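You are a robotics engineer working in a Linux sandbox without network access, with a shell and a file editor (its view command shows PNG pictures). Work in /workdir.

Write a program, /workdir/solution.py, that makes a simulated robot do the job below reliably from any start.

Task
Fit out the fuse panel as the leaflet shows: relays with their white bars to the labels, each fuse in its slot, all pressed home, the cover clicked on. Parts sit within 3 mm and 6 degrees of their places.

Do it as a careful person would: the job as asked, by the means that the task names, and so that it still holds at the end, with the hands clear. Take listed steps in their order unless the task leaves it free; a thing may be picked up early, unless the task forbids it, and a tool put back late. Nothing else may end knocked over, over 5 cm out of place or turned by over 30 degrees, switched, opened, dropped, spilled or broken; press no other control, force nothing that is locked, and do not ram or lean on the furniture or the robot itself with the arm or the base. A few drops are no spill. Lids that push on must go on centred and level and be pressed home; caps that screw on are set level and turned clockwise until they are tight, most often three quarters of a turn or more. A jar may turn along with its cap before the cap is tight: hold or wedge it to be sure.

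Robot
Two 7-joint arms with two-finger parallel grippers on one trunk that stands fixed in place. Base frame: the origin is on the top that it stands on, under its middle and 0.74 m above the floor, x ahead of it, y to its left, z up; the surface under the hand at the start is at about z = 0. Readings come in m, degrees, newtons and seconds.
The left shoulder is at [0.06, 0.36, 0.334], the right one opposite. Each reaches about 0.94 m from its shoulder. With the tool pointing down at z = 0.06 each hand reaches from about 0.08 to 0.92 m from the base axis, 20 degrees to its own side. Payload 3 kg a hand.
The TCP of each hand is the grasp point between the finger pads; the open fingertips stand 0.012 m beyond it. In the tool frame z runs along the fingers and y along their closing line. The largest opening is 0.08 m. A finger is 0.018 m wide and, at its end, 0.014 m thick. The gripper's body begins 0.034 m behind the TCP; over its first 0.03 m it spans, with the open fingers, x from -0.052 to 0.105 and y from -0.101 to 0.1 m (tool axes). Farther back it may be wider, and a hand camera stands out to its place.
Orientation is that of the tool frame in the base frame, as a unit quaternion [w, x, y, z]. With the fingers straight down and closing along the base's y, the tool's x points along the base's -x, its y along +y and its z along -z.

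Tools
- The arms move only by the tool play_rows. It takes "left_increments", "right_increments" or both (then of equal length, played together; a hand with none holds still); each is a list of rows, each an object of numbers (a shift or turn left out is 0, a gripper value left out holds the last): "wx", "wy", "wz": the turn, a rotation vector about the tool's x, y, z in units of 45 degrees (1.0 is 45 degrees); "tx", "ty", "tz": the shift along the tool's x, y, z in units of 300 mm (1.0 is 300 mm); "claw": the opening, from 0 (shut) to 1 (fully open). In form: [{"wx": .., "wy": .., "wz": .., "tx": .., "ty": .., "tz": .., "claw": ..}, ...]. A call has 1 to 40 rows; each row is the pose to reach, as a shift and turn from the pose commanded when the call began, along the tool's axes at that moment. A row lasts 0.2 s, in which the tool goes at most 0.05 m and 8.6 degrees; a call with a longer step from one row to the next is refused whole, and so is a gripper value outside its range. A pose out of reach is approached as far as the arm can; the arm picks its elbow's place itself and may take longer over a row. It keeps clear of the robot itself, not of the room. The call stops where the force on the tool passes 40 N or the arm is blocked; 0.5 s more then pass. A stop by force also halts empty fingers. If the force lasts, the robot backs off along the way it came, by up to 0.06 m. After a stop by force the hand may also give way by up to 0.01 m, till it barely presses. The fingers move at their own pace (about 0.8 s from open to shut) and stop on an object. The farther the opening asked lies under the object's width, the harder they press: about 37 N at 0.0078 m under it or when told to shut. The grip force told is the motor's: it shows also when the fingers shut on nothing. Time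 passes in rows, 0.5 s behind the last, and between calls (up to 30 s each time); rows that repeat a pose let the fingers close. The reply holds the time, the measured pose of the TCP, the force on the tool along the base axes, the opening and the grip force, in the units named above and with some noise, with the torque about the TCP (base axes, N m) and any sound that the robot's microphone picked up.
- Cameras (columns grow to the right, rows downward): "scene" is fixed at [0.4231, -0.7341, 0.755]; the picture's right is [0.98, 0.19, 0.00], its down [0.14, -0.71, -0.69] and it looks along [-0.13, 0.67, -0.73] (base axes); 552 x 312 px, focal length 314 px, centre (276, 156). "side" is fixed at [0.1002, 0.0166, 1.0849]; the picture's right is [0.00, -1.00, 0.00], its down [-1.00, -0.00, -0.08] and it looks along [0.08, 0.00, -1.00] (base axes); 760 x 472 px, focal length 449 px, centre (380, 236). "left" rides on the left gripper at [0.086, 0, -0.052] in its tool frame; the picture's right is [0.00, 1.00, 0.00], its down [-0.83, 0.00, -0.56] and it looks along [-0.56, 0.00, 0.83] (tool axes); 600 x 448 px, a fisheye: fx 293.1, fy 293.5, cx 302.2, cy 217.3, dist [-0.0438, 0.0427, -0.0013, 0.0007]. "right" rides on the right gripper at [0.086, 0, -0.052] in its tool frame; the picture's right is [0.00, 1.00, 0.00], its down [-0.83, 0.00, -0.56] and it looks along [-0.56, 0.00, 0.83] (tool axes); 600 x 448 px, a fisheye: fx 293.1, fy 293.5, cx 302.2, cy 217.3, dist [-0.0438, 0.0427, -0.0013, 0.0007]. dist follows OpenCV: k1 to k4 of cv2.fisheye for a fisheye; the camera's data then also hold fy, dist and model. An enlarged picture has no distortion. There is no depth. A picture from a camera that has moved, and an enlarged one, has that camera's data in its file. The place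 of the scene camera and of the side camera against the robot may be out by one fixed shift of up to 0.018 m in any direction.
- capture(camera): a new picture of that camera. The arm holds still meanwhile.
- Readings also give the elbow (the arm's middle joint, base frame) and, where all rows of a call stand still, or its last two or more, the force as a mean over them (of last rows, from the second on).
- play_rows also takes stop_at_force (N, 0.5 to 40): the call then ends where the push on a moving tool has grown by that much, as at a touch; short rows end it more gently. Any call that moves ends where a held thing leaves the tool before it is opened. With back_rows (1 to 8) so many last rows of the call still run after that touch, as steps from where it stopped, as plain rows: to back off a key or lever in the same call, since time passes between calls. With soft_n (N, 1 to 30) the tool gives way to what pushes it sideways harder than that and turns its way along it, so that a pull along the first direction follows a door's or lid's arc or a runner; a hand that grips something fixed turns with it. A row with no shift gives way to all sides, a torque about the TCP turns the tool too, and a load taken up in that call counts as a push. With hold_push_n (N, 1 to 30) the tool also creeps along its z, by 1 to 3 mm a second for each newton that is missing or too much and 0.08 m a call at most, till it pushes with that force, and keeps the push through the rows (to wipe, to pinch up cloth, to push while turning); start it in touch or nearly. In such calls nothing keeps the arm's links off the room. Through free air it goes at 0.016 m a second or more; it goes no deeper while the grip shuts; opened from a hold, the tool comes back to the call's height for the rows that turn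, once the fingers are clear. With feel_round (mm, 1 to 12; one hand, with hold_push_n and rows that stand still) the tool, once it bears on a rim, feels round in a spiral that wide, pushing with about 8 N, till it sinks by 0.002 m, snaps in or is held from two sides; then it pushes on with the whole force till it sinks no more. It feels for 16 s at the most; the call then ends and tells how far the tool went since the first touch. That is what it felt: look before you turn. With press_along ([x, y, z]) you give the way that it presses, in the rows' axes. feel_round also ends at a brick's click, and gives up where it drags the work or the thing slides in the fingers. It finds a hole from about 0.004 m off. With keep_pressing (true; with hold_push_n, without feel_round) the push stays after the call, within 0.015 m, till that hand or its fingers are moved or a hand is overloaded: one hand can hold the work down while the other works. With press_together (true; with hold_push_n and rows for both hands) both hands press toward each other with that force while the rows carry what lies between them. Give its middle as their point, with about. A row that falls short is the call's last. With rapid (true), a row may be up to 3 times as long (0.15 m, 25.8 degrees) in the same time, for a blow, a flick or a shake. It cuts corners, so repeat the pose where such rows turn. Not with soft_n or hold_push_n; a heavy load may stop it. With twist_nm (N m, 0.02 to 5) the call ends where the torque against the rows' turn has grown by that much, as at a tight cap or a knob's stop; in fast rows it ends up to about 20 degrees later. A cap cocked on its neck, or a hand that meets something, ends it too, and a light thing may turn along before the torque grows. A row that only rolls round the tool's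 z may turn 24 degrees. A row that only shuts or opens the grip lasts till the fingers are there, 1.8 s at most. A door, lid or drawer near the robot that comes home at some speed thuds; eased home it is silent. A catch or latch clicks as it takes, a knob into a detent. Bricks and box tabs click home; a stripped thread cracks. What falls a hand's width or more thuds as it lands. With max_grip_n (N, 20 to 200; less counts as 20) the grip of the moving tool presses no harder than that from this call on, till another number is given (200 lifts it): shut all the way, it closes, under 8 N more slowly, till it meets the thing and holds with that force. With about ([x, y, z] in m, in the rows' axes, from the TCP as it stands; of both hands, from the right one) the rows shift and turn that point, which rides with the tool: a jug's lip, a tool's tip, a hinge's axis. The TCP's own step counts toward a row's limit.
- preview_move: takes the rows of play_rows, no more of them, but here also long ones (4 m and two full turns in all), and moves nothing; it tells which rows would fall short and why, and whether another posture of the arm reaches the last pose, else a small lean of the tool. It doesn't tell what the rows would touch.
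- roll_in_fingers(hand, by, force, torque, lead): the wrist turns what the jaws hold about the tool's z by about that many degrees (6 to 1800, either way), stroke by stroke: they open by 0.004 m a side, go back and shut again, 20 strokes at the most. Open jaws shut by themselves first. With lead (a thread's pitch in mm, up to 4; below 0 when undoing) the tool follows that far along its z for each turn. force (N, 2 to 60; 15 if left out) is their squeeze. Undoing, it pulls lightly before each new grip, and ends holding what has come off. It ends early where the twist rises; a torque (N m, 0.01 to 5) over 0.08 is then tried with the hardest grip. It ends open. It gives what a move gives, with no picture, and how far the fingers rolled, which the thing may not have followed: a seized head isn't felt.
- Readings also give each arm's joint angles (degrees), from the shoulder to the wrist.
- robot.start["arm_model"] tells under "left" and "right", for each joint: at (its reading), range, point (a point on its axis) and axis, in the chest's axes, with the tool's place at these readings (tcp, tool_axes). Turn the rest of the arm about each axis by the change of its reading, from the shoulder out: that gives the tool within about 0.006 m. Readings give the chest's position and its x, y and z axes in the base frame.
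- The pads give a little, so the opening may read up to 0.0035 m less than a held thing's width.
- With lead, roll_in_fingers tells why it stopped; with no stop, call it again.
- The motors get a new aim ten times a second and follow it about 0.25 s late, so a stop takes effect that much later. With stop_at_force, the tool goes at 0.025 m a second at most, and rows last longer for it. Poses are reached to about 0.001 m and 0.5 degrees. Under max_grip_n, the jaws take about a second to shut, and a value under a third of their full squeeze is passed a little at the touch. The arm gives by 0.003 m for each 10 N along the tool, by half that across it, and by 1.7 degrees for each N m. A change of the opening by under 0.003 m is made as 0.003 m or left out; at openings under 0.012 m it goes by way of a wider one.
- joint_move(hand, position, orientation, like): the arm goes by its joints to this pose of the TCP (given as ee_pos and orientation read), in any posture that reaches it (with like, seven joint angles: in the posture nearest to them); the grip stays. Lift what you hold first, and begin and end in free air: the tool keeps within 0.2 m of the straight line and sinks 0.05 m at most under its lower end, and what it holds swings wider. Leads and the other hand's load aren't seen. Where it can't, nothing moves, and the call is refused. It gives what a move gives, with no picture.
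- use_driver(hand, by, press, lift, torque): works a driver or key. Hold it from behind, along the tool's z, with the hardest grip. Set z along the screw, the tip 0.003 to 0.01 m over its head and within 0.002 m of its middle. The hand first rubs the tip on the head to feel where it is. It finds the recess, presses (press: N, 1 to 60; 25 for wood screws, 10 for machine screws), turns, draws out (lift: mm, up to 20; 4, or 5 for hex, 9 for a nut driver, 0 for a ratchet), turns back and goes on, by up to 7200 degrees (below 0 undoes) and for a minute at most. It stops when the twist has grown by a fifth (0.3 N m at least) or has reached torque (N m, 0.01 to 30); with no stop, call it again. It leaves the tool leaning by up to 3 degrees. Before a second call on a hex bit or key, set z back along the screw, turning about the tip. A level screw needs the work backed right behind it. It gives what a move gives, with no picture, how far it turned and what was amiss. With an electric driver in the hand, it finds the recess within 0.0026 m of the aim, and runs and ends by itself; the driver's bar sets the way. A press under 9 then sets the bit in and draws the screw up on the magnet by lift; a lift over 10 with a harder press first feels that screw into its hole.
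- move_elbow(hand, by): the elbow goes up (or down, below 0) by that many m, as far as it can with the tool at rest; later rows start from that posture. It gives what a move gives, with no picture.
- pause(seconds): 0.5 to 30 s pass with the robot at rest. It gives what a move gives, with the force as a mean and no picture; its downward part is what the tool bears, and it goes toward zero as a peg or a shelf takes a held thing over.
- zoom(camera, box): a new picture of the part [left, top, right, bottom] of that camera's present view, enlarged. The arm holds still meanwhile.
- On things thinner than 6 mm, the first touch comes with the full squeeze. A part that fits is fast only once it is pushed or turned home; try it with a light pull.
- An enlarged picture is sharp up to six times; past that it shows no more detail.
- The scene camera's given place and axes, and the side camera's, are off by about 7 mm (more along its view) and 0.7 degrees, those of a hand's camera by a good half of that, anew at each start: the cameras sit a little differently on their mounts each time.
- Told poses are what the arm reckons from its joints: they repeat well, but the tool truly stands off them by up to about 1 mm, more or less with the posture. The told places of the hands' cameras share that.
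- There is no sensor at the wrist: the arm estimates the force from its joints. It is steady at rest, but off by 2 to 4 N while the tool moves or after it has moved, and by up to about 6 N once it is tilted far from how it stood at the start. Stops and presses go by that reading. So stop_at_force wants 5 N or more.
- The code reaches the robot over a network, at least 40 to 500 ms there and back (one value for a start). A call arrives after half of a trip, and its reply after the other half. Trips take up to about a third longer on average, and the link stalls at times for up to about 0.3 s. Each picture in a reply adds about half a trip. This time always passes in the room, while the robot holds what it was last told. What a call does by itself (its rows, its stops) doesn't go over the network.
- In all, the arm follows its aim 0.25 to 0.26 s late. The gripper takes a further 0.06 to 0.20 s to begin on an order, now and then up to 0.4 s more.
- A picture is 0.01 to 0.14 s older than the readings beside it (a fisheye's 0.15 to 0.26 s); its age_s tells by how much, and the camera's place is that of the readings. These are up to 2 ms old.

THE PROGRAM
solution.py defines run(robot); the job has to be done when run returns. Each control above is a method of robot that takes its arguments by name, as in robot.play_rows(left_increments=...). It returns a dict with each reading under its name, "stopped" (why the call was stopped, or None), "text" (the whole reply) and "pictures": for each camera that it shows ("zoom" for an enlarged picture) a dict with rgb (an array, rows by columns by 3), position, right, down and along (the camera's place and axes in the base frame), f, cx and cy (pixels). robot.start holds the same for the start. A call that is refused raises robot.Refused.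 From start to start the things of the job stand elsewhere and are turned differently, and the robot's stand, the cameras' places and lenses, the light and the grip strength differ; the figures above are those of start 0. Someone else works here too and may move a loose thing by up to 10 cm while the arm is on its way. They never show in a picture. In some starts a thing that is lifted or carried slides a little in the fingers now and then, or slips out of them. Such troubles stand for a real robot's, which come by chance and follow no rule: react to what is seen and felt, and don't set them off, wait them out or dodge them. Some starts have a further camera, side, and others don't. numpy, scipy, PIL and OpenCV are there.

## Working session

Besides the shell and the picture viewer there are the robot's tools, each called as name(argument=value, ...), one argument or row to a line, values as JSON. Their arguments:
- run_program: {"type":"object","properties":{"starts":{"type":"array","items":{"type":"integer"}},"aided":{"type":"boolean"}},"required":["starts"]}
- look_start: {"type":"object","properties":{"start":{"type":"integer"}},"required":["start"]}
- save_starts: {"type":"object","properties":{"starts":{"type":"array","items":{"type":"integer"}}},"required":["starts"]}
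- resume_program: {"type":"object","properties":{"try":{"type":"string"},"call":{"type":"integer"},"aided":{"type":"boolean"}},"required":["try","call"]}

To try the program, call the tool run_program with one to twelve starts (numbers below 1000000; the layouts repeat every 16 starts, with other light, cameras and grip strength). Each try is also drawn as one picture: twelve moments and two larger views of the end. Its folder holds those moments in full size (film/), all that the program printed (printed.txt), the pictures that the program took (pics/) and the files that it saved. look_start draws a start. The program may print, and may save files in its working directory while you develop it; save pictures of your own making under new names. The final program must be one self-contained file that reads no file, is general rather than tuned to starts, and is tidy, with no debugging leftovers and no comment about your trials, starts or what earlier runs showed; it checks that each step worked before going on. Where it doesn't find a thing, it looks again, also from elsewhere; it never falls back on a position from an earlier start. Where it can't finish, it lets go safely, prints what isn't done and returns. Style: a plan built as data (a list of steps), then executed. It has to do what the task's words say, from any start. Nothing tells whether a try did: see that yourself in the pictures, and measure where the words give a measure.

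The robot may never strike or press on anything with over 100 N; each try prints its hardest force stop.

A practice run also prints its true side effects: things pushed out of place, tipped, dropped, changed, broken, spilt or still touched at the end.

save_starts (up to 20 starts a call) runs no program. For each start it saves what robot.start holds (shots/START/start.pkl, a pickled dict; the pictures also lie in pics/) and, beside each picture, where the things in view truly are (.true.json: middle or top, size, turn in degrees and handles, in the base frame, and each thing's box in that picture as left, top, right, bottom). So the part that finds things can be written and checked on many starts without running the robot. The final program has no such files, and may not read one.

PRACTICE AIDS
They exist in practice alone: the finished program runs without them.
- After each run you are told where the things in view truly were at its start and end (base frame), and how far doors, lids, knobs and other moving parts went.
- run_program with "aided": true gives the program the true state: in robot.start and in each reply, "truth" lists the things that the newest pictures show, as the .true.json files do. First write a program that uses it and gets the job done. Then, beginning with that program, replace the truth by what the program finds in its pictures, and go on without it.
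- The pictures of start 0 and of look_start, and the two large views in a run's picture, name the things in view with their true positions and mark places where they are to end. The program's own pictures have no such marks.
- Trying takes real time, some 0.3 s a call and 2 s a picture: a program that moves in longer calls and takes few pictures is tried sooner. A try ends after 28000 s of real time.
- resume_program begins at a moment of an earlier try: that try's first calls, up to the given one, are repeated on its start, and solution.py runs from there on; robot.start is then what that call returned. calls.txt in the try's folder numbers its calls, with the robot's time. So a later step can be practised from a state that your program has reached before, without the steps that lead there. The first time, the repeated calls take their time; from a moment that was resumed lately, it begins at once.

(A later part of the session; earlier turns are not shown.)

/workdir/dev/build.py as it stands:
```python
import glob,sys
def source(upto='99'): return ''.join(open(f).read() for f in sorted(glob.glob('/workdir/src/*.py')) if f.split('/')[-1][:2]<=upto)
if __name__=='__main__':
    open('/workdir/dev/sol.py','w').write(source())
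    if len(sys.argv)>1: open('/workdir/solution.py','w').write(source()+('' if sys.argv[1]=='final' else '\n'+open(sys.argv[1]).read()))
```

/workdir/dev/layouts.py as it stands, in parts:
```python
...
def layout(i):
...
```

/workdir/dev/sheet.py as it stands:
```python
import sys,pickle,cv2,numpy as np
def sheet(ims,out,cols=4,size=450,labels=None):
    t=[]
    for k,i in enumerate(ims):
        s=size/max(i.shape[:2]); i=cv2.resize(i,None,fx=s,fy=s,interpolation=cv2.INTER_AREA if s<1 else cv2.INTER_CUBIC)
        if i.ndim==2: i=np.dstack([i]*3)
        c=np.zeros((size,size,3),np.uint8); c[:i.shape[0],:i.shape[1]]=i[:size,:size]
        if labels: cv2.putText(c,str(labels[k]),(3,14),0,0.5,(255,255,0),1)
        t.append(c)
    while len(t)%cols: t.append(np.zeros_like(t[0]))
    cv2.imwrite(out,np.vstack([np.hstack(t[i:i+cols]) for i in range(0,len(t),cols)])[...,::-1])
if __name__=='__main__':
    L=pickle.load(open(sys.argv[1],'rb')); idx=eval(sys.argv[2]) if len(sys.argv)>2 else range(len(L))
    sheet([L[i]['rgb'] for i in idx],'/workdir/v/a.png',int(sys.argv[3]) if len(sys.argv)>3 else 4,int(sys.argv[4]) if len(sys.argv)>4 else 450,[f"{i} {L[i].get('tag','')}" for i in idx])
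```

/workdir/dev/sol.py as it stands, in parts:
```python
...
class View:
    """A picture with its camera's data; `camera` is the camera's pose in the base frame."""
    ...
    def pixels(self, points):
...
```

View /workdir/v/a.png

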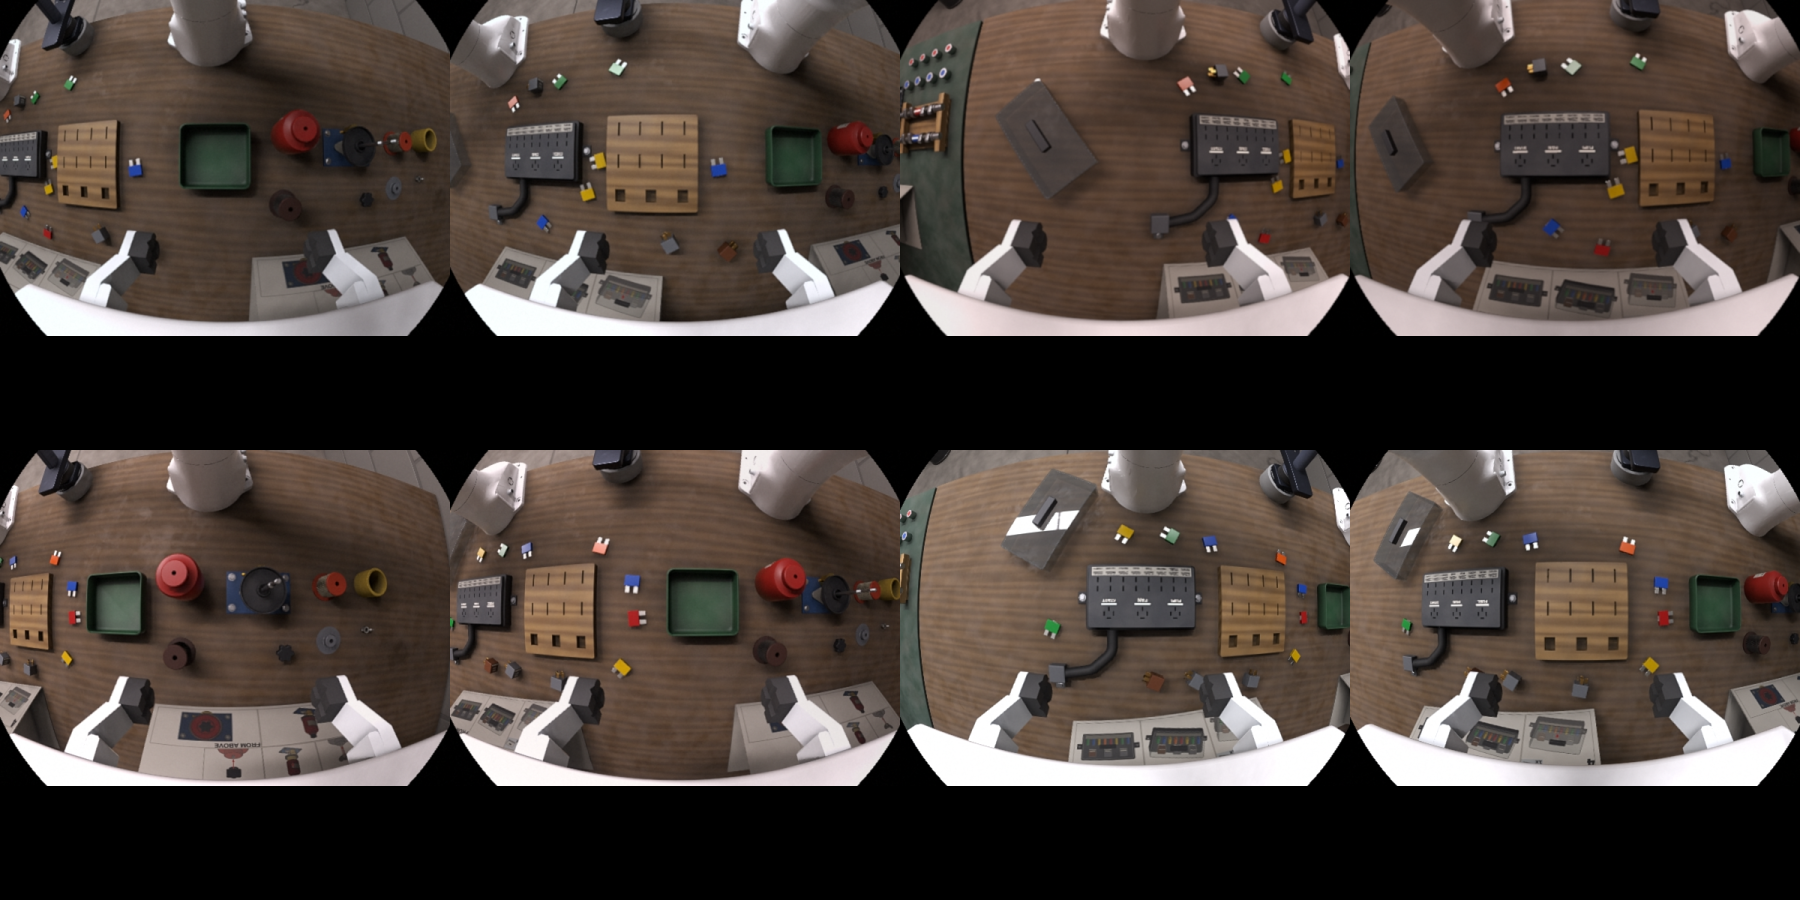

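View /workdir/v/b.png

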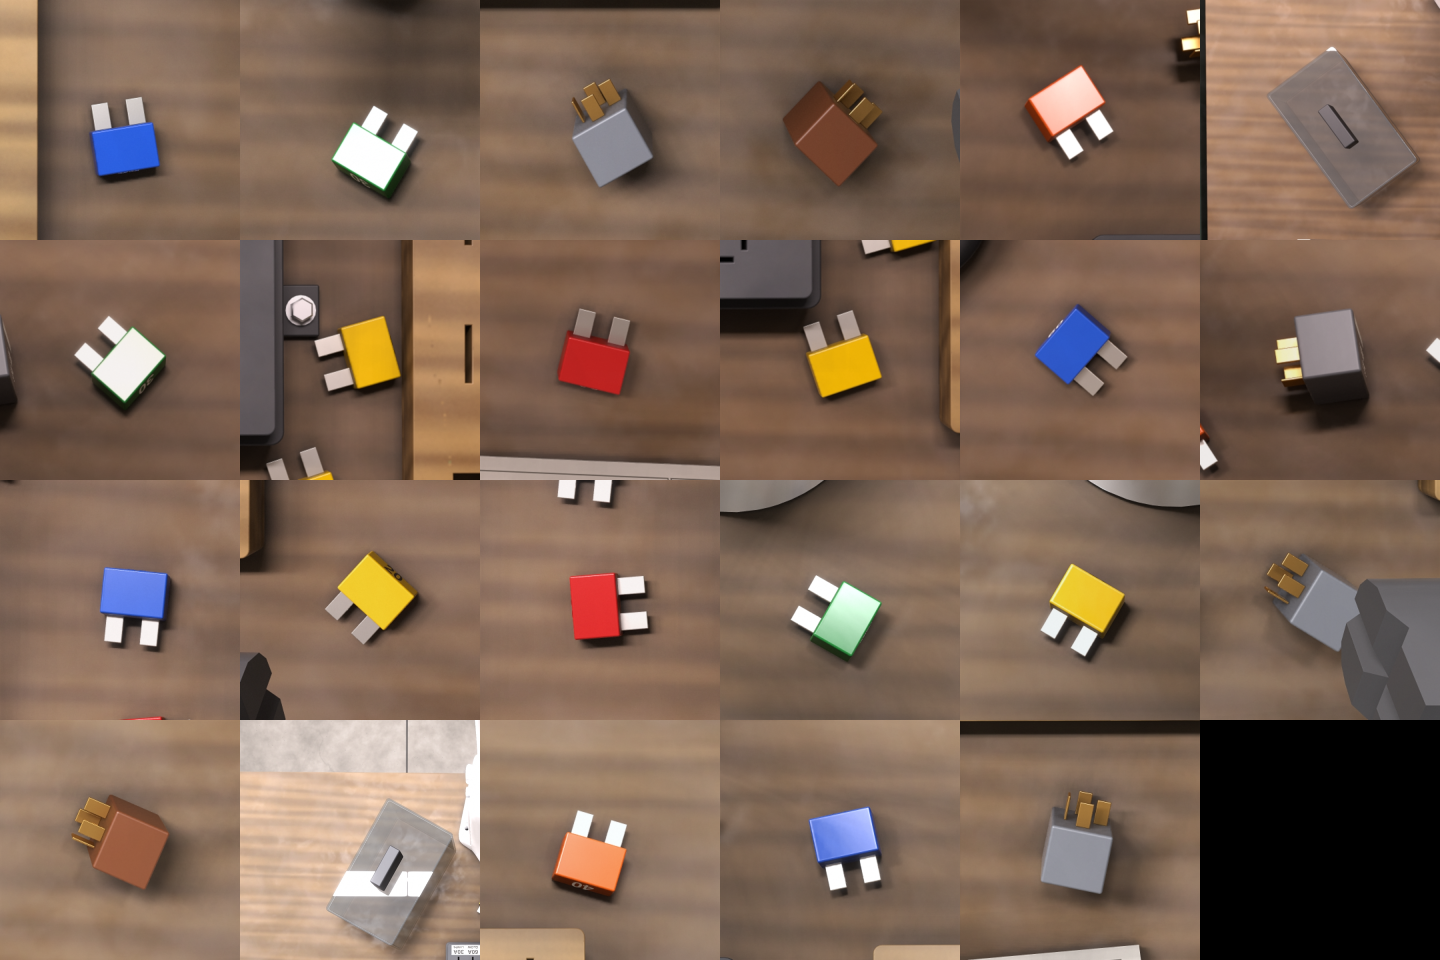

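run_program(
  starts=[19,20,21,22,23,24,25],
  aided=true,
)

```text
start 19: the program ran to its end; ended at 68 s after 66 calls; force stops 0; side effects: none; picture: runs/009_start19/film.png
truly, at the start (base frame, m): blue fuse middle [0.191, -0.047, 0.004], turned -92.0 degrees; green fuse middle [0.44, -0.263, 0.004], turned 15.0 degrees; yellow fuse middle [0.486, -0.047, 0.004], turned -7.0 degrees; red fuse middle [0.307, 0.138, 0.004], turned -100.0 degrees; orange fuse middle [0.5, 0.031, 0.004], turned -179.0 degrees; yellow fuse middle [0.518, -0.156, 0.004], turned -168.0 degrees; blue fuse middle [0.199, -0.139, 0.004], turned 152.0 degrees; green fuse middle [0.452, -0.152, 0.004], turned -160.0 degrees; grey relay middle [0.135, 0.101, 0.014], turned 39.0 degrees; grey relay middle [0.489, 0.103, 0.014], turned 85.0 degrees; brown relay middle [0.44, -0.207, 0.014], turned 162.0 degrees; clear fuse panel cover middle [0.35, -0.561, 0.03], turned 118.0 degrees; fuse panel leaflet middle [0.658, -0.268, 0.133], turned -89.0 degrees; green scrap tray middle [0.32, 0.275, 0.018], turned -90.0 degrees; dirty paper filter middle [0.415, 0.41, 0.028], turned -90.0 degrees; wooden fuse holder middle [0.335, -0.02, 0.009], turned -90.0 degrees
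truly, at the end (base frame, m): blue fuse middle [0.191, -0.047, 0.004], turned -92.0 degrees; green fuse middle [0.44, -0.263, 0.004], turned 15.0 degrees; yellow fuse middle [0.486, -0.047, 0.004], turned -7.0 degrees; red fuse middle [0.307, 0.138, 0.004], turned -100.0 degrees; orange fuse middle [0.5, 0.031, 0.004], turned -179.0 degrees; yellow fuse middle [0.518, -0.156, 0.004], turned -168.0 degrees; blue fuse middle [0.199, -0.139, 0.004], turned 152.0 degrees; green fuse middle [0.452, -0.152, 0.004], turned -160.0 degrees; grey relay middle [0.135, 0.101, 0.014], turned 39.0 degrees; grey relay middle [0.489, 0.103, 0.014], turned 85.0 degrees; brown relay middle [0.44, -0.207, 0.014], turned 162.0 degrees; clear fuse panel cover middle [0.35, -0.561, 0.03], turned 118.0 degrees; wooden fuse holder middle [0.335, -0.02, 0.009], turned -90.0 degrees; red filter cover middle [0.28, 0.42, 0.052], turned -90.0 degrees; fuse panel leaflet middle [0.658, -0.268, 0.133], turned -89.0 degrees; new paper filter middle [0.285, 0.7, 0.028], turned -90.0 degrees
left 45 30 no way for the left arm
real 74 views 29

start 20: the program ran to its end; ended at 64 s after 59 calls; force stops 0; side effects: none; picture: runs/009_start20/film.png
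truly, at the start (base frame, m): blue fuse middle [0.254, 0.208, 0.004], turned -148.0 degrees; green fuse middle [0.514, 0.164, 0.004], turned -112.0 degrees; yellow fuse middle [0.407, 0.203, 0.004], turned -2.0 degrees; red fuse middle [0.143, -0.078, 0.004], turned 41.0 degrees; orange fuse middle [0.327, 0.228, 0.004], turned -27.0 degrees; yellow fuse middle [0.079, -0.093, 0.004], turned -111.0 degrees; blue fuse middle [0.127, 0.065, 0.004], turned 33.0 degrees; green fuse middle [0.511, -0.041, 0.004], turned -82.0 degrees; grey relay middle [0.178, -0.235, 0.014], turned -24.0 degrees; grey relay middle [0.423, -0.039, 0.014], turned -77.0 degrees; brown relay middle [0.464, -0.115, 0.014], turned 5.0 degrees; clear fuse panel cover middle [0.351, -0.53, 0.03], turned -140.0 degrees; fuse panel leaflet middle [0.649, -0.167, 0.133], turned -92.0 degrees
truly, at the end (base frame, m): blue fuse middle [0.254, 0.208, 0.004], turned -148.0 degrees; green fuse middle [0.514, 0.164, 0.004], turned -112.0 degrees; yellow fuse middle [0.407, 0.203, 0.004], turned -2.0 degrees; red fuse middle [0.143, -0.078, 0.004], turned 41.0 degrees; orange fuse middle [0.327, 0.228, 0.004], turned -27.0 degrees; yellow fuse middle [0.079, -0.093, 0.004], turned -111.0 degrees; blue fuse middle [0.127, 0.065, 0.004], turned 33.0 degrees; green fuse middle [0.511, -0.041, 0.004], turned -82.0 degrees; grey relay middle [0.178, -0.235, 0.014], turned -24.0 degrees; grey relay middle [0.423, -0.039, 0.014], turned -77.0 degrees; brown relay middle [0.464, -0.115, 0.014], turned 5.0 degrees; clear fuse panel cover middle [0.351, -0.53, 0.03], turned -140.0 degrees; wooden fuse holder middle [0.335, 0.08, 0.009], turned -90.0 degrees; red filter cover middle [0.28, 0.52, 0.052],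 turned -90.0 degrees; dirty paper filter middle [0.415, 0.51, 0.028], turned -90.0 degrees; fuse panel leaflet middle [0.649, -0.167, 0.133], turned -92.0 degrees
real 72 views 30

start 21: the program ran to its end; ended at 58 s after 57 calls; force stops 0; side effects: none; picture: runs/009_start21/film.png
truly, at the start (base frame, m): blue fuse middle [0.353, 0.003, 0.004], turned -88.0 degrees; green fuse middle [0.089, 0.101, 0.004], turned -24.0 degrees; yellow fuse middle [0.213, 0.253, 0.004], turned -179.0 degrees; red fuse middle [0.397, -0.086, 0.004], turned -102.0 degrees; orange fuse middle [0.49, -0.129, 0.004], turned 6.0 degrees; yellow fuse middle [0.165, -0.151, 0.004], turned 168.0 degrees; blue fuse middle [0.49, 0.048, 0.004], turned 104.0 degrees; green fuse middle [0.488, 0.123, 0.004], turned -101.0 degrees; grey relay middle [0.402, -0.015, 0.014], turned -88.0 degrees; grey relay middle [0.177, -0.094, 0.014], turned -8.0 degrees; brown relay middle [0.173, -0.004, 0.014], turned 118.0 degrees; clear fuse panel cover middle [0.279, -0.354, 0.03], turned 2.0 degrees; fuse panel leaflet middle [0.652, -0.152, 0.133], turned -82.0 degrees; wooden fuse holder middle [0.335, 0.13, 0.009], turned -90.0 degrees
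truly, at the end (base frame, m): blue fuse middle [0.353, 0.003, 0.004], turned -88.0 degrees; green fuse middle [0.089, 0.101, 0.004], turned -24.0 degrees; yellow fuse middle [0.213, 0.253, 0.004], turned -179.0 degrees; red fuse middle [0.397, -0.086, 0.004], turned -102.0 degrees; orange fuse middle [0.49, -0.129, 0.004], turned 6.0 degrees; yellow fuse middle [0.165, -0.151, 0.004], turned 168.0 degrees; blue fuse middle [0.49, 0.048, 0.004], turned 104.0 degrees; green fuse middle [0.488, 0.123, 0.004], turned -101.0 degrees; grey relay middle [0.402, -0.015, 0.014], turned -88.0 degrees; grey relay middle [0.177, -0.094, 0.014], turned -8.0 degrees; brown relay middle [0.173, -0.004, 0.014], turned 118.0 degrees; clear fuse panel cover middle [0.279, -0.354, 0.03], turned 2.0 degrees; wooden fuse holder middle [0.335, 0.13, 0.009], turned -90.0 degrees; red filter cover middle [0.28, 0.57, 0.052], turned -90.0 degrees; dirty paper filter middle [0.415, 0.56, 0.028], turned -90.0 degrees; fuse panel leaflet middle [0.652, -0.152, 0.133], turned -82.0 degrees
real 67 views 30

start 22: the program ran to its end; ended at 73 s after 65 calls; force stops 0; side effects: none; picture: runs/009_start22/film.png
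truly, at the start (base frame, m): blue fuse middle [0.107, -0.176, 0.004], turned -17.0 degrees; green fuse middle [0.165, -0.226, 0.004], turned -152.0 degrees; yellow fuse middle [0.399, -0.142, 0.004], turned -153.0 degrees; red fuse middle [0.488, -0.138, 0.004], turned -173.0 degrees; orange fuse middle [0.479, 0.108, 0.004], turned -160.0 degrees; yellow fuse middle [0.22, 0.162, 0.004], turned 127.0 degrees; blue fuse middle [0.314, 0.134, 0.004], turned -131.0 degrees; green fuse middle [0.505, -0.285, 0.004], turned 77.0 degrees; grey relay middle [0.421, -0.203, 0.014], turned -162.0 degrees; grey relay middle [0.484, -0.22, 0.014], turned -86.0 degrees; brown relay middle [0.484, -0.006, 0.014], turned -78.0 degrees; clear fuse panel cover middle [0.391, -0.583, 0.03], turned -144.0 degrees; fuse panel leaflet middle [0.649, -0.191, 0.133], turned -89.0 degrees; wooden fuse holder middle [0.335, -0.02, 0.009], turned -90.0 degrees
truly, at the end (base frame, m): blue fuse middle [0.107, -0.176, 0.004], turned -17.0 degrees; green fuse middle [0.165, -0.226, 0.004], turned -152.0 degrees; yellow fuse middle [0.399, -0.142, 0.004], turned -153.0 degrees; red fuse middle [0.488, -0.138, 0.004], turned -173.0 degrees; orange fuse middle [0.479, 0.108, 0.004], turned -160.0 degrees; yellow fuse middle [0.22, 0.162, 0.004], turned 127.0 degrees; blue fuse middle [0.314, 0.134, 0.004], turned -131.0 degrees; green fuse middle [0.505, -0.285, 0.004], turned 77.0 degrees; grey relay middle [0.421, -0.203, 0.014], turned -162.0 degrees; grey relay middle [0.484, -0.22, 0.014], turned -86.0 degrees; brown relay middle [0.484, -0.006, 0.014], turned -78.0 degrees; clear fuse panel cover middle [0.391, -0.583, 0.03], turned -144.0 degrees; wooden fuse holder middle [0.335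, -0.02, 0.009], turned -90.0 degrees; red filter cover middle [0.28, 0.42, 0.052], turned -90.0 degrees; fuse panel leaflet middle [0.649, -0.191, 0.133], turned -89.0 degrees; new paper filter middle [0.285, 0.7, 0.028], turned -90.0 degrees
left 45 30 no way for the left arm
real 79 views 29

start 23: the program ran to its end; ended at 69 s after 59 calls; force stops 0; side effects: none; picture: runs/009_start23/film.png
truly, at the start (base frame, m): blue fuse middle [0.426, -0.159, 0.004], turned 169.0 degrees; green fuse middle [0.503, 0.157, 0.004], turned -71.0 degrees; yellow fuse middle [0.185, 0.129, 0.004], turned 117.0 degrees; red fuse middle [0.176, -0.141, 0.004], turned 13.0 degrees; orange fuse middle [0.342, 0.254, 0.004], turned 173.0 degrees; yellow fuse middle [0.31, 0.194, 0.004], turned -7.0 degrees; blue fuse middle [0.224, -0.06, 0.004], turned -138.0 degrees; green fuse middle [0.467, -0.036, 0.004], turned 69.0 degrees; grey relay middle [0.492, 0.048, 0.014], turned 100.0 degrees; grey relay middle [0.572, 0.137, 0.014], turned 45.0 degrees; brown relay middle [0.088, 0.089, 0.014], turned -44.0 degrees; clear fuse panel cover middle [0.306, -0.491, 0.03], turned -93.0 degrees; fuse panel leaflet middle [0.64, -0.147, 0.133], turned -88.0 degrees; wooden fuse holder middle [0.335, 0.08, 0.009], turned -90.0 degrees
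truly, at the end (base frame, m): blue fuse middle [0.426, -0.159, 0.004], turned 169.0 degrees; green fuse middle [0.503, 0.157, 0.004], turned -71.0 degrees; yellow fuse middle [0.185, 0.129, 0.004], turned 117.0 degrees; red fuse middle [0.176, -0.141, 0.004], turned 13.0 degrees; orange fuse middle [0.342, 0.254, 0.004], turned 173.0 degrees; yellow fuse middle [0.31, 0.194, 0.004], turned -7.0 degrees; blue fuse middle [0.224, -0.06, 0.004], turned -138.0 degrees; green fuse middle [0.467, -0.036, 0.004], turned 69.0 degrees; grey relay middle [0.492, 0.048, 0.014], turned 100.0 degrees; grey relay middle [0.572, 0.137, 0.014], turned 45.0 degrees; brown relay middle [0.088, 0.089, 0.014], turned -44.0 degrees; clear fuse panel cover middle [0.306, -0.491, 0.03], turned -93.0 degrees; wooden fuse holder middle [0.335, 0.08, 0.009], turned -90.0 degrees; red filter cover middle [0.28, 0.52, 0.052], turned -90.0 degrees; fuse panel leaflet middle [0.64, -0.147, 0.133], turned -88.0 degrees; dirty paper filter middle [0.415, 0.51, 0.028], turned -90.0 degrees
real 71 views 30

start 24: the program ran to its end; ended at 55 s after 56 calls; force stops 0; side effects: none; picture: runs/009_start24/film.png
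truly, at the start (base frame, m): blue fuse middle [0.381, 0.427, 0.004], turned 76.0 degrees; green fuse middle [0.262, 0.155, 0.004], turned -30.0 degrees; yellow fuse middle [0.47, 0.252, 0.004], turned -94.0 degrees; red fuse middle [0.351, -0.158, 0.004], turned -97.0 degrees; orange fuse middle [0.448, 0.053, 0.004], turned -122.0 degrees; yellow fuse middle [0.16, 0.17, 0.004], turned -148.0 degrees; blue fuse middle [0.259, 0.427, 0.004], turned 69.0 degrees; green fuse middle [0.151, -0.024, 0.004], turned 106.0 degrees; grey relay middle [0.208, 0.066, 0.014], turned 86.0 degrees; grey relay middle [0.469, 0.195, 0.014], turned -19.0 degrees; brown relay middle [0.427, 0.124, 0.014], turned -165.0 degrees; clear fuse panel cover middle [0.179, -0.175, 0.03], turned -19.0 degrees; fuse panel leaflet middle [0.647, 0.106, 0.133], turned -86.0 degrees; wooden fuse holder middle [0.335, 0.28, 0.009], turned -90.0 degrees; green scrap tray middle [0.32, 0.575, 0.018], turned -90.0 degrees; red filter cover middle [0.28, 0.72, 0.052], turned -90.0 degrees
truly, at the end (base frame, m): blue fuse middle [0.381, 0.427, 0.004], turned 76.0 degrees; green fuse middle [0.262, 0.155, 0.004], turned -30.0 degrees; yellow fuse middle [0.47, 0.252, 0.004], turned -94.0 degrees; red fuse middle [0.351, -0.158, 0.004], turned -97.0 degrees; orange fuse middle [0.448, 0.053, 0.004], turned -122.0 degrees; yellow fuse middle [0.16, 0.17, 0.004], turned -148.0 degrees; blue fuse middle [0.259, 0.427, 0.004], turned 69.0 degrees; green fuse middle [0.151, -0.024, 0.004], turned 106.0 degrees; grey relay middle [0.208, 0.066, 0.014], turned 86.0 degrees; grey relay middle [0.469, 0.195, 0.014], turned -19.0 degrees; brown relay middle [0.427, 0.124, 0.014], turned -165.0 degrees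; clear fuse panel cover middle [0.179, -0.175, 0.03], turned -19.0 degrees; wooden fuse holder middle [0.335, 0.28, 0.009], turned -90.0 degrees; red filter cover middle [0.28, 0.72, 0.052], turned -90.0 degrees; fuse panel leaflet middle [0.647, 0.106, 0.133], turned -86.0 degrees; green scrap tray middle [0.32, 0.575, 0.018], turned -90.0 degrees
real 65 views 30

start 25: the program ran to its end; ended at 75 s after 59 calls; force stops 0; side effects: none; picture: runs/009_start25/film.png
truly, at the start (base frame, m): blue fuse middle [0.404, -0.074, 0.004], turned 87.0 degrees; green fuse middle [0.44, -0.148, 0.004], turned 75.0 degrees; yellow fuse middle [0.23, -0.076, 0.004], turned -174.0 degrees; red fuse middle [0.088, 0.151, 0.004], turned -143.0 degrees; orange fuse middle [0.171, 0.219, 0.004], turned 179.0 degrees; yellow fuse middle [0.204, 0.114, 0.004], turned 113.0 degrees; blue fuse middle [0.204, -0.014, 0.004], turned -120.0 degrees; green fuse middle [0.188, -0.236, 0.004], turned -126.0 degrees; grey relay middle [0.513, 0.08, 0.014], turned -97.0 degrees; grey relay middle [0.189, -0.18, 0.014], turned 142.0 degrees; brown relay middle [0.185, 0.048, 0.014], turned -101.0 degrees; clear fuse panel cover middle [0.334, -0.44, 0.03], turned 21.0 degrees; fuse panel leaflet middle [0.632, -0.192, 0.133], turned -83.0 degrees; wooden fuse holder middle [0.335, 0.08, 0.009], turned -90.0 degrees
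truly, at the end (base frame, m): blue fuse middle [0.404, -0.074, 0.004], turned 87.0 degrees; green fuse middle [0.44, -0.148, 0.004], turned 75.0 degrees; yellow fuse middle [0.23, -0.076, 0.004], turned -174.0 degrees; red fuse middle [0.088, 0.151, 0.004], turned -143.0 degrees; orange fuse middle [0.171, 0.219, 0.004], turned 179.0 degrees; yellow fuse middle [0.204, 0.114, 0.004], turned 113.0 degrees; blue fuse middle [0.204, -0.014, 0.004], turned -120.0 degrees; green fuse middle [0.188, -0.236, 0.004], turned -126.0 degrees; grey relay middle [0.513, 0.08, 0.014], turned -97.0 degrees; grey relay middle [0.189, -0.18, 0.014], turned 142.0 degrees; brown relay middle [0.185, 0.048, 0.014], turned -101.0 degrees; clear fuse panel cover middle [0.334, -0.44, 0.03], turned 21.0 degrees; wooden fuse holder middle [0.335, 0.08, 0.009], turned -90.0 degrees; red filter cover middle [0.28, 0.52, 0.052], turned -90.0 degrees; fuse panel leaflet middle [0.632, -0.192, 0.133], turned -83.0 degrees; dirty paper filter middle [0.415, 0.51, 0.028], turned -90.0 degrees
real 74 views 30
```

run_program(
  starts=[26,27,29,30,31,32],
  aided=true,
)

```text
start 26: the program ran to its end; ended at 55 s after 67 calls; force stops 0; side effects: none; picture: runs/010_start26/film.png
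truly, at the start (base frame, m): blue fuse middle [0.105, -0.169, 0.004], turned 81.0 degrees; green fuse middle [0.347, 0.116, 0.004], turned -177.0 degrees; yellow fuse middle [0.182, -0.187, 0.004], turned 128.0 degrees; red fuse middle [0.092, 0.102, 0.004], turned -156.0 degrees; orange fuse middle [0.525, 0.091, 0.004], turned 114.0 degrees; yellow fuse middle [0.43, -0.171, 0.004], turned -34.0 degrees; blue fuse middle [0.141, -0.107, 0.004], turned -57.0 degrees; green fuse middle [0.451, -0.328, 0.004], turned 5.0 degrees; grey relay middle [0.08, -0.226, 0.014], turned -41.0 degrees; grey relay middle [0.449, 0.0, 0.014], turned 107.0 degrees; brown relay middle [0.399, 0.013, 0.014], turned -96.0 degrees; clear fuse panel cover middle [0.203, -0.605, 0.03], turned -58.0 degrees; fuse panel leaflet middle [0.605, -0.194, 0.133], turned -96.0 degrees; wooden fuse holder middle [0.285, -0.02, 0.009], turned -90.0 degrees
truly, at the end (base frame, m): blue fuse middle [0.105, -0.169, 0.004], turned 81.0 degrees; green fuse middle [0.347, 0.116, 0.004], turned -177.0 degrees; yellow fuse middle [0.182, -0.187, 0.004], turned 128.0 degrees; red fuse middle [0.092, 0.102, 0.004], turned -156.0 degrees; orange fuse middle [0.525, 0.091, 0.004], turned 114.0 degrees; yellow fuse middle [0.43, -0.171, 0.004], turned -34.0 degrees; blue fuse middle [0.141, -0.107, 0.004], turned -57.0 degrees; green fuse middle [0.451, -0.328, 0.004], turned 5.0 degrees; grey relay middle [0.08, -0.226, 0.014], turned -41.0 degrees; grey relay middle [0.449, 0.0, 0.014], turned 107.0 degrees; brown relay middle [0.399, 0.013, 0.014], turned -96.0 degrees; clear fuse panel cover middle [0.203, -0.605, 0.03], turned -58.0 degrees; wooden fuse holder middle [0.285, -0.02, 0.009],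 turned -90.0 degrees; red filter cover middle [0.23, 0.42, 0.052], turned -90.0 degrees; fuse panel leaflet middle [0.605, -0.194, 0.133], turned -96.0 degrees; air cleaner leaflet middle [0.574, 0.56, 0.133], turned -90.0 degrees
left 180 0 no way for the left arm
left 45 30 no way for the left arm
real 76 views 29

start 27: the program ran to its end; ended at 77 s after 65 calls; force stops 0; side effects: none; picture: runs/010_start27/film.png
truly, at the start (base frame, m): blue fuse middle [0.182, -0.245, 0.004], turned 150.0 degrees; green fuse middle [0.448, -0.175, 0.004], turned -77.0 degrees; yellow fuse middle [0.226, 0.129, 0.004], turned 111.0 degrees; red fuse middle [0.196, -0.135, 0.004], turned -7.0 degrees; orange fuse middle [0.498, -0.075, 0.004], turned -159.0 degrees; yellow fuse middle [0.3, 0.148, 0.004], turned -48.0 degrees; blue fuse middle [0.058, -0.116, 0.004], turned 169.0 degrees; green fuse middle [0.387, 0.114, 0.004], turned 136.0 degrees; grey relay middle [0.165, 0.123, 0.014], turned 157.0 degrees; grey relay middle [0.2, 0.063, 0.014], turned 53.0 degrees; brown relay middle [0.49, -0.249, 0.014], turned -134.0 degrees; clear fuse panel cover middle [0.347, -0.486, 0.03], turned -17.0 degrees; fuse panel leaflet middle [0.651, -0.177, 0.133], turned -95.0 degrees; wooden fuse holder middle [0.335, -0.02, 0.009], turned -90.0 degrees
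truly, at the end (base frame, m): blue fuse middle [0.182, -0.245, 0.004], turned 150.0 degrees; green fuse middle [0.448, -0.175, 0.004], turned -77.0 degrees; yellow fuse middle [0.226, 0.129, 0.004], turned 111.0 degrees; red fuse middle [0.196, -0.135, 0.004], turned -7.0 degrees; orange fuse middle [0.498, -0.075, 0.004], turned -159.0 degrees; yellow fuse middle [0.3, 0.148, 0.004], turned -48.0 degrees; blue fuse middle [0.058, -0.116, 0.004], turned 169.0 degrees; green fuse middle [0.387, 0.114, 0.004], turned 136.0 degrees; grey relay middle [0.165, 0.123, 0.014], turned 157.0 degrees; grey relay middle [0.2, 0.063, 0.014], turned 53.0 degrees; brown relay middle [0.49, -0.249, 0.014], turned -134.0 degrees; clear fuse panel cover middle [0.347, -0.486, 0.03], turned -17.0 degrees; wooden fuse holder middle [0.335, -0.02, 0.009], turned -90.0 degrees; red filter cover middle [0.28, 0.42, 0.052], turned -90.0 degrees; fuse panel leaflet middle [0.651, -0.177, 0.133], turned -95.0 degrees; new paper filter middle [0.285, 0.7, 0.028], turned -90.0 degrees
left 45 30 no way for the left arm
real 87 views 29

start 29: the program ran to its end; ended at 63 s after 58 calls; force stops 0; side effects: none; picture: runs/010_start29/film.png
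truly, at the start (base frame, m): blue fuse middle [0.246, -0.032, 0.004], turned -178.0 degrees; green fuse middle [0.485, 0.2, 0.004], turned 17.0 degrees; yellow fuse middle [0.116, 0.193, 0.004], turned -163.0 degrees; red fuse middle [0.468, -0.024, 0.004], turned -51.0 degrees; orange fuse middle [0.189, 0.062, 0.004], turned -86.0 degrees; yellow fuse middle [0.117, 0.025, 0.004], turned -36.0 degrees; blue fuse middle [0.175, 0.129, 0.004], turned 76.0 degrees; green fuse middle [0.44, -0.09, 0.004], turned 95.0 degrees; grey relay middle [0.154, -0.172, 0.014], turned 163.0 degrees; grey relay middle [0.473, 0.052, 0.014], turned 98.0 degrees; brown relay middle [0.171, -0.082, 0.014], turned -106.0 degrees; clear fuse panel cover middle [0.307, -0.454, 0.03], turned 133.0 degrees; fuse panel leaflet middle [0.607, -0.051, 0.133], turned -91.0 degrees; wooden fuse holder middle [0.335, 0.08, 0.009], turned -90.0 degrees; green scrap tray middle [0.32, 0.375, 0.018], turned -90.0 degrees; dirty paper filter middle [0.415, 0.51, 0.028], turned -90.0 degrees
truly, at the end (base frame, m): blue fuse middle [0.246, -0.032, 0.004], turned -178.0 degrees; green fuse middle [0.485, 0.2, 0.004], turned 17.0 degrees; yellow fuse middle [0.116, 0.193, 0.004], turned -163.0 degrees; red fuse middle [0.468, -0.024, 0.004], turned -51.0 degrees; orange fuse middle [0.189, 0.062, 0.004], turned -86.0 degrees; yellow fuse middle [0.117, 0.025, 0.004], turned -36.0 degrees; blue fuse middle [0.175, 0.129, 0.004], turned 76.0 degrees; green fuse middle [0.44, -0.09, 0.004], turned 95.0 degrees; grey relay middle [0.154, -0.172, 0.014], turned 163.0 degrees; grey relay middle [0.473, 0.052, 0.014], turned 98.0 degrees; brown relay middle [0.171, -0.082, 0.014], turned -106.0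 degrees; clear fuse panel cover middle [0.307, -0.454, 0.03], turned 133.0 degrees; wooden fuse holder middle [0.335, 0.08, 0.009], turned -90.0 degrees; red filter cover middle [0.28, 0.52, 0.052], turned -90.0 degrees; fuse panel leaflet middle [0.607, -0.051, 0.133], turned -91.0 degrees; dirty paper filter middle [0.415, 0.51, 0.028], turned -90.0 degrees
real 82 views 30

start 30: the program ran to its end; ended at 57 s after 59 calls; force stops 0; side effects: none; picture: runs/010_start30/film.png
truly, at the start (base frame, m): blue fuse middle [0.462, -0.179, 0.004], turned 176.0 degrees; green fuse middle [0.119, -0.092, 0.004], turned 133.0 degrees; yellow fuse middle [0.193, 0.141, 0.004], turned -38.0 degrees; red fuse middle [0.476, 0.051, 0.004], turned -54.0 degrees; orange fuse middle [0.408, 0.199, 0.004], turned -129.0 degrees; yellow fuse middle [0.188, -0.008, 0.004], turned -157.0 degrees; blue fuse middle [0.462, -0.079, 0.004], turned -174.0 degrees; green fuse middle [0.189, -0.234, 0.004], turned 19.0 degrees; grey relay middle [0.457, -0.019, 0.014], turned 77.0 degrees; grey relay middle [0.113, 0.191, 0.014], turned 2.0 degrees; brown relay middle [0.325, 0.255, 0.014], turned -153.0 degrees; clear fuse panel cover middle [0.405, -0.478, 0.03], turned -178.0 degrees; fuse panel leaflet middle [0.619, -0.177, 0.133], turned -91.0 degrees; wooden fuse holder middle [0.335, 0.08, 0.009], turned -90.0 degrees
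truly, at the end (base frame, m): blue fuse middle [0.462, -0.179, 0.004], turned 176.0 degrees; green fuse middle [0.119, -0.092, 0.004], turned 133.0 degrees; yellow fuse middle [0.193, 0.141, 0.004], turned -38.0 degrees; red fuse middle [0.476, 0.051, 0.004], turned -54.0 degrees; orange fuse middle [0.408, 0.199, 0.004], turned -129.0 degrees; yellow fuse middle [0.188, -0.008, 0.004], turned -157.0 degrees; blue fuse middle [0.462, -0.079, 0.004], turned -174.0 degrees; green fuse middle [0.189, -0.234, 0.004], turned 19.0 degrees; grey relay middle [0.457, -0.019, 0.014], turned 77.0 degrees; grey relay middle [0.113, 0.191, 0.014], turned 2.0 degrees; brown relay middle [0.325, 0.255, 0.014], turned -153.0 degrees; clear fuse panel cover middle [0.405, -0.478, 0.03], turned -178.0 degrees; wooden fuse holder middle [0.335, 0.08, 0.009], turned -90.0 degrees; red filter cover middle [0.28, 0.52, 0.052], turned -90.0 degrees; fuse panel leaflet middle [0.619, -0.177, 0.133], turned -91.0 degrees; dirty paper filter middle [0.415, 0.51, 0.028], turned -90.0 degrees
real 80 views 30

start 31: the program ran to its end; ended at 76 s after 59 calls; force stops 0; side effects: none; picture: runs/010_start31/film.png
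truly, at the start (base frame, m): blue fuse middle [0.53, 0.099, 0.004], turned -84.0 degrees; green fuse middle [0.401, -0.185, 0.004], turned 155.0 degrees; yellow fuse middle [0.196, 0.189, 0.004], turned 42.0 degrees; red fuse middle [0.204, -0.283, 0.004], turned 124.0 degrees; orange fuse middle [0.475, 0.157, 0.004], turned -3.0 degrees; yellow fuse middle [0.215, -0.099, 0.004], turned -61.0 degrees; blue fuse middle [0.435, -0.114, 0.004], turned 176.0 degrees; green fuse middle [0.319, -0.335, 0.004], turned 45.0 degrees; grey relay middle [0.384, -0.043, 0.014], turned -75.0 degrees; grey relay middle [0.2, -0.006, 0.014], turned 113.0 degrees; brown relay middle [0.405, 0.191, 0.014], turned 174.0 degrees; clear fuse panel cover middle [0.218, -0.534, 0.03], turned 22.0 degrees; fuse panel leaflet middle [0.664, -0.139, 0.133], turned -91.0 degrees; wooden fuse holder middle [0.335, 0.08, 0.009], turned -90.0 degrees
truly, at the end (base frame, m): blue fuse middle [0.53, 0.099, 0.004], turned -84.0 degrees; green fuse middle [0.401, -0.185, 0.004], turned 155.0 degrees; yellow fuse middle [0.196, 0.189, 0.004], turned 42.0 degrees; red fuse middle [0.204, -0.283, 0.004], turned 124.0 degrees; orange fuse middle [0.475, 0.157, 0.004], turned -3.0 degrees; yellow fuse middle [0.215, -0.099, 0.004], turned -61.0 degrees; blue fuse middle [0.435, -0.114, 0.004], turned 176.0 degrees; green fuse middle [0.319, -0.335, 0.004], turned 45.0 degrees; grey relay middle [0.384, -0.043, 0.014], turned -75.0 degrees; grey relay middle [0.2, -0.006, 0.014], turned 113.0 degrees; brown relay middle [0.405, 0.191, 0.014], turned 174.0 degrees; clear fuse panel cover middle [0.218, -0.534, 0.03], turned 22.0 degrees; wooden fuse holder middle [0.335, 0.08, 0.009], turned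 -90.0 degrees; red filter cover middle [0.28, 0.52, 0.052], turned -90.0 degrees; dirty paper filter middle [0.415, 0.51, 0.028], turned -90.0 degrees; fuse panel leaflet middle [0.664, -0.139, 0.133], turned -91.0 degrees
real 83 views 30

start 32: the program ran to its end; ended at 50 s after 55 calls; force stops 0; side effects: none; picture: runs/010_start32/film.png
truly, at the start (base frame, m): blue fuse middle [0.168, -0.083, 0.004], turned 174.0 degrees; green fuse middle [0.199, 0.115, 0.004], turned 119.0 degrees; yellow fuse middle [0.499, 0.202, 0.004], turned -14.0 degrees; red fuse middle [0.158, 0.213, 0.004], turned -62.0 degrees; orange fuse middle [0.458, -0.006, 0.004], turned 40.0 degrees; yellow fuse middle [0.451, 0.263, 0.004], turned -114.0 degrees; blue fuse middle [0.495, 0.139, 0.004], turned 134.0 degrees; green fuse middle [0.4, 0.056, 0.004], turned 0.0 degrees; grey relay middle [0.285, 0.352, 0.014], turned -101.0 degrees; grey relay middle [0.208, -0.145, 0.014], turned 11.0 degrees; brown relay middle [0.212, 0.049, 0.014], turned -169.0 degrees; clear fuse panel cover middle [0.287, -0.35, 0.03], turned 120.0 degrees; fuse panel leaflet middle [0.646, 0.052, 0.133], turned -94.0 degrees; wooden fuse holder middle [0.335, 0.18, 0.009], turned -90.0 degrees; green scrap tray middle [0.32, 0.475, 0.018], turned -90.0 degrees
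truly, at the end (base frame, m): blue fuse middle [0.168, -0.083, 0.004], turned 174.0 degrees; green fuse middle [0.199, 0.115, 0.004], turned 119.0 degrees; yellow fuse middle [0.499, 0.202, 0.004], turned -14.0 degrees; red fuse middle [0.158, 0.213, 0.004], turned -62.0 degrees; orange fuse middle [0.458, -0.006, 0.004], turned 40.0 degrees; yellow fuse middle [0.451, 0.263, 0.004], turned -114.0 degrees; blue fuse middle [0.495, 0.139, 0.004], turned 134.0 degrees; green fuse middle [0.4, 0.056, 0.004], turned 0.0 degrees; grey relay middle [0.285, 0.352, 0.014], turned -101.0 degrees; grey relay middle [0.208, -0.145, 0.014], turned 11.0 degrees; brown relay middle [0.212, 0.049, 0.014], turned -169.0 degrees; clear fuse panel cover middle [0.287, -0.35, 0.03], turned 120.0 degrees; wooden fuse holder middle [0.335, 0.18, 0.009], turned -90.0 degrees; red filter cover middle [0.28, 0.62, 0.052], turned -90.0 degrees; dirty paper filter middle [0.415, 0.61, 0.028], turned -90.0 degrees; fuse panel leaflet middle [0.646, 0.052, 0.133], turned -94.0 degrees
real 74 views 30
```

```bash
cd /workdir && python3 - <<'E'
import sys
sys.path.insert(0,'dev')
from layouts import layout
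print(sorted([(t['name'],t['centre'],t['yaw']) for t in layout(3)['parts']]))
E
cat dev/ba0.py
```

```text
[('blue fuse', [0.191, -0.047, 0.004], -92.0), ('blue fuse', [0.199, -0.139, 0.004], 152.0), ('brown relay', [0.44, -0.207, 0.014], 162.0), ('green fuse', [0.44, -0.263, 0.004], 15.0), ('green fuse', [0.452, -0.152, 0.004], -160.0), ('grey relay', [0.135, 0.101, 0.014], 39.0), ('grey relay', [0.489, 0.103, 0.014], 85.0), ('orange fuse', [0.5, 0.031, 0.004], -179.0), ('red fuse', [0.307, 0.138, 0.004], -100.0), ('yellow fuse', [0.486, -0.047, 0.004], -7.0), ('yellow fuse', [0.518, -0.156, 0.004], -168.0)]
import sys; sys.path.insert(0,'/workdir/dev')
from lib import *
from scipy.optimize import least_squares
from scipy import ndimage as ni
L=pickle.load(open('runs/004_start0/log.pkl','rb'))
res=0.00025; x0,x1,y0,y1=0.24,0.40,-0.19,0.05
def slots(p,z):
    o=ortho(p,x0,x1,y0,y1,z,res); g=o.astype(np.float32).mean(2)
    bg=cv2.medianBlur(g.astype(np.uint8),31).astype(np.float32)
    d=np.clip(1-g/(bg+1),0,1); lab,n=ni.label(d>0.35); out=[]
    for i,s in enumerate(ni.find_objects(lab)):
        h,w=s[0].stop-s[0].start,s[1].stop-s[1].start
        if 22<max(h,w)<46 and 4<min(h,w)<16 and 40<bg[s].mean()<150 and (lab[s]==i+1).mean()>0.6:
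            m=ni.binary_dilation(lab==i+1,iterations=3)*np.clip(d-0.1,0,0.4); c=ni.center_of_mass(m)
            out.append([x1-c[0]*res,y1-c[1]*res,z,h*res,w*res])
    return np.array(out),o
ref,o=slots(L[8],0.03); cv2.imwrite('v/a.png',o[...,::-1]); print(len(ref))
obs=[]
for k in range(10):
    s,_=slots(L[k],0.03)
    D=s[:,None,:2]-ref[None,:,:2]; c=D.reshape(-1,2); c=c[np.linalg.norm(c,axis=1)<0.02]
    sc=[(np.linalg.norm(D-t,axis=2).min(1)<0.002).sum() for t in c]; t=c[np.argmax(sc)]
    E=np.linalg.norm(D-t,axis=2); print(k,len(s),max(sc),t.round(4))
    for i in range(len(s)):
        if E[i].min()<0.003: obs.append((k,E[i].argmin(),project(L[k],s[i,:3])))
def corr(p,x):
    q=dict(p); R=camR(p); q['position']=p['position']+R@x[:3]; R=R@Rot.from_rotvec(x[3:6]).as_matrix()
    q['right'],q['down'],q['along']=R.T; q['cx']=p['cx']+x[6]; q['cy']=p['cy']+x[7]; return q
def f(x):
    X=np.c_[x[9:].reshape(-1,2),np.full(len(ref),x[8])]; C=[corr(L[k],x) for k in range(10)]
    return np.concatenate([project(C[k],X[j])-uv for k,j,uv in obs]+[x[6:8]*1.0])
r=least_squares(f,np.r_[np.zeros(8),0.03,ref[:,:2].ravel()],loss='soft_l1',x_scale='jac')
x=r.x; print('he mm',x[:3]*1000,'deg',np.degrees(x[3:6]),x[6:8],'z',x[8],'rms',np.sqrt((r.fun**2).mean()))
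e=r.fun[:-2].reshape(-1,2); ks=np.array([o[0] for o in obs])
for k in range(10): print(k,e[ks==k].mean(0).round(2),e[ks==k].std(0).round(2),L[k]['f'])
X=x[9:].reshape(-1,2); i=np.lexsort((X[:,1],X[:,0].round(2)))
print((np.c_[X,ref[:,3:]][i]*1000).round(2))
pickle.dump(x[:9],open('dev/he0.pkl','wb'))
cv2.imwrite('v/a.png',ortho(corr(L[8],x),x0,x1,y0,y1,x[8],0.0002)[...,::-1])
```

```bash
cd /workdir && python3 dev/build.py && cat > dev/data.py <<'E'
import sys,glob,pickle; sys.path.insert(0,'/workdir/dev')
import numpy as np, cv2
import sol as S
from sheet import sheet
RUNS=sorted(glob.glob('/workdir/runs/00[89]_start*')+glob.glob('/workdir/runs/010_start*'),key=lambda r:int(r.split('start')[-1])%16)
def view(l,fix=None):
    v=S.View(l['data'],l['told'] if fix is None else l['told']@fix[l['hand']])
    for k in('hand','told','tool','opening','tag'): setattr(v,k,l.get(k))
    v.truth=l.get('truth'); return v
def load(i,fix=None):
    D=pickle.load(open(RUNS[i]+'/log.pkl','rb')); return [view(l,fix) for l in D['log']],D['truth']
E
python3 - <<'E'
import sys; sys.path.insert(0,'/workdir/dev')
from data import *
def ortho(v,z=0,res=0.0015):
    X,Y=np.meshgrid(np.arange(0.7,-0.05,-res),np.arange(0.85,-0.85,-res),indexing='ij')
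    p=v.pixels(np.dstack([X,Y,np.full_like(X,z)])).astype(np.float32)
    return cv2.remap(v.rgb,p[...,0],p[...,1],cv2.INTER_LINEAR)
ims=[]
for i in range(16):
    V,T=load(i); O=[v for v in V if v.tag=='over']
    ims.append(O[1].rgb if i%2 else O[3].rgb)
sheet(ims,'v/a.png',4,480,list(range(16)))
im=cv2.imread('v/a.png'); im=np.vstack([im[k*480:k*480+340] for k in range(4)]); cv2.imwrite('v/a.png',im)
E
```

```text
(no output)
```

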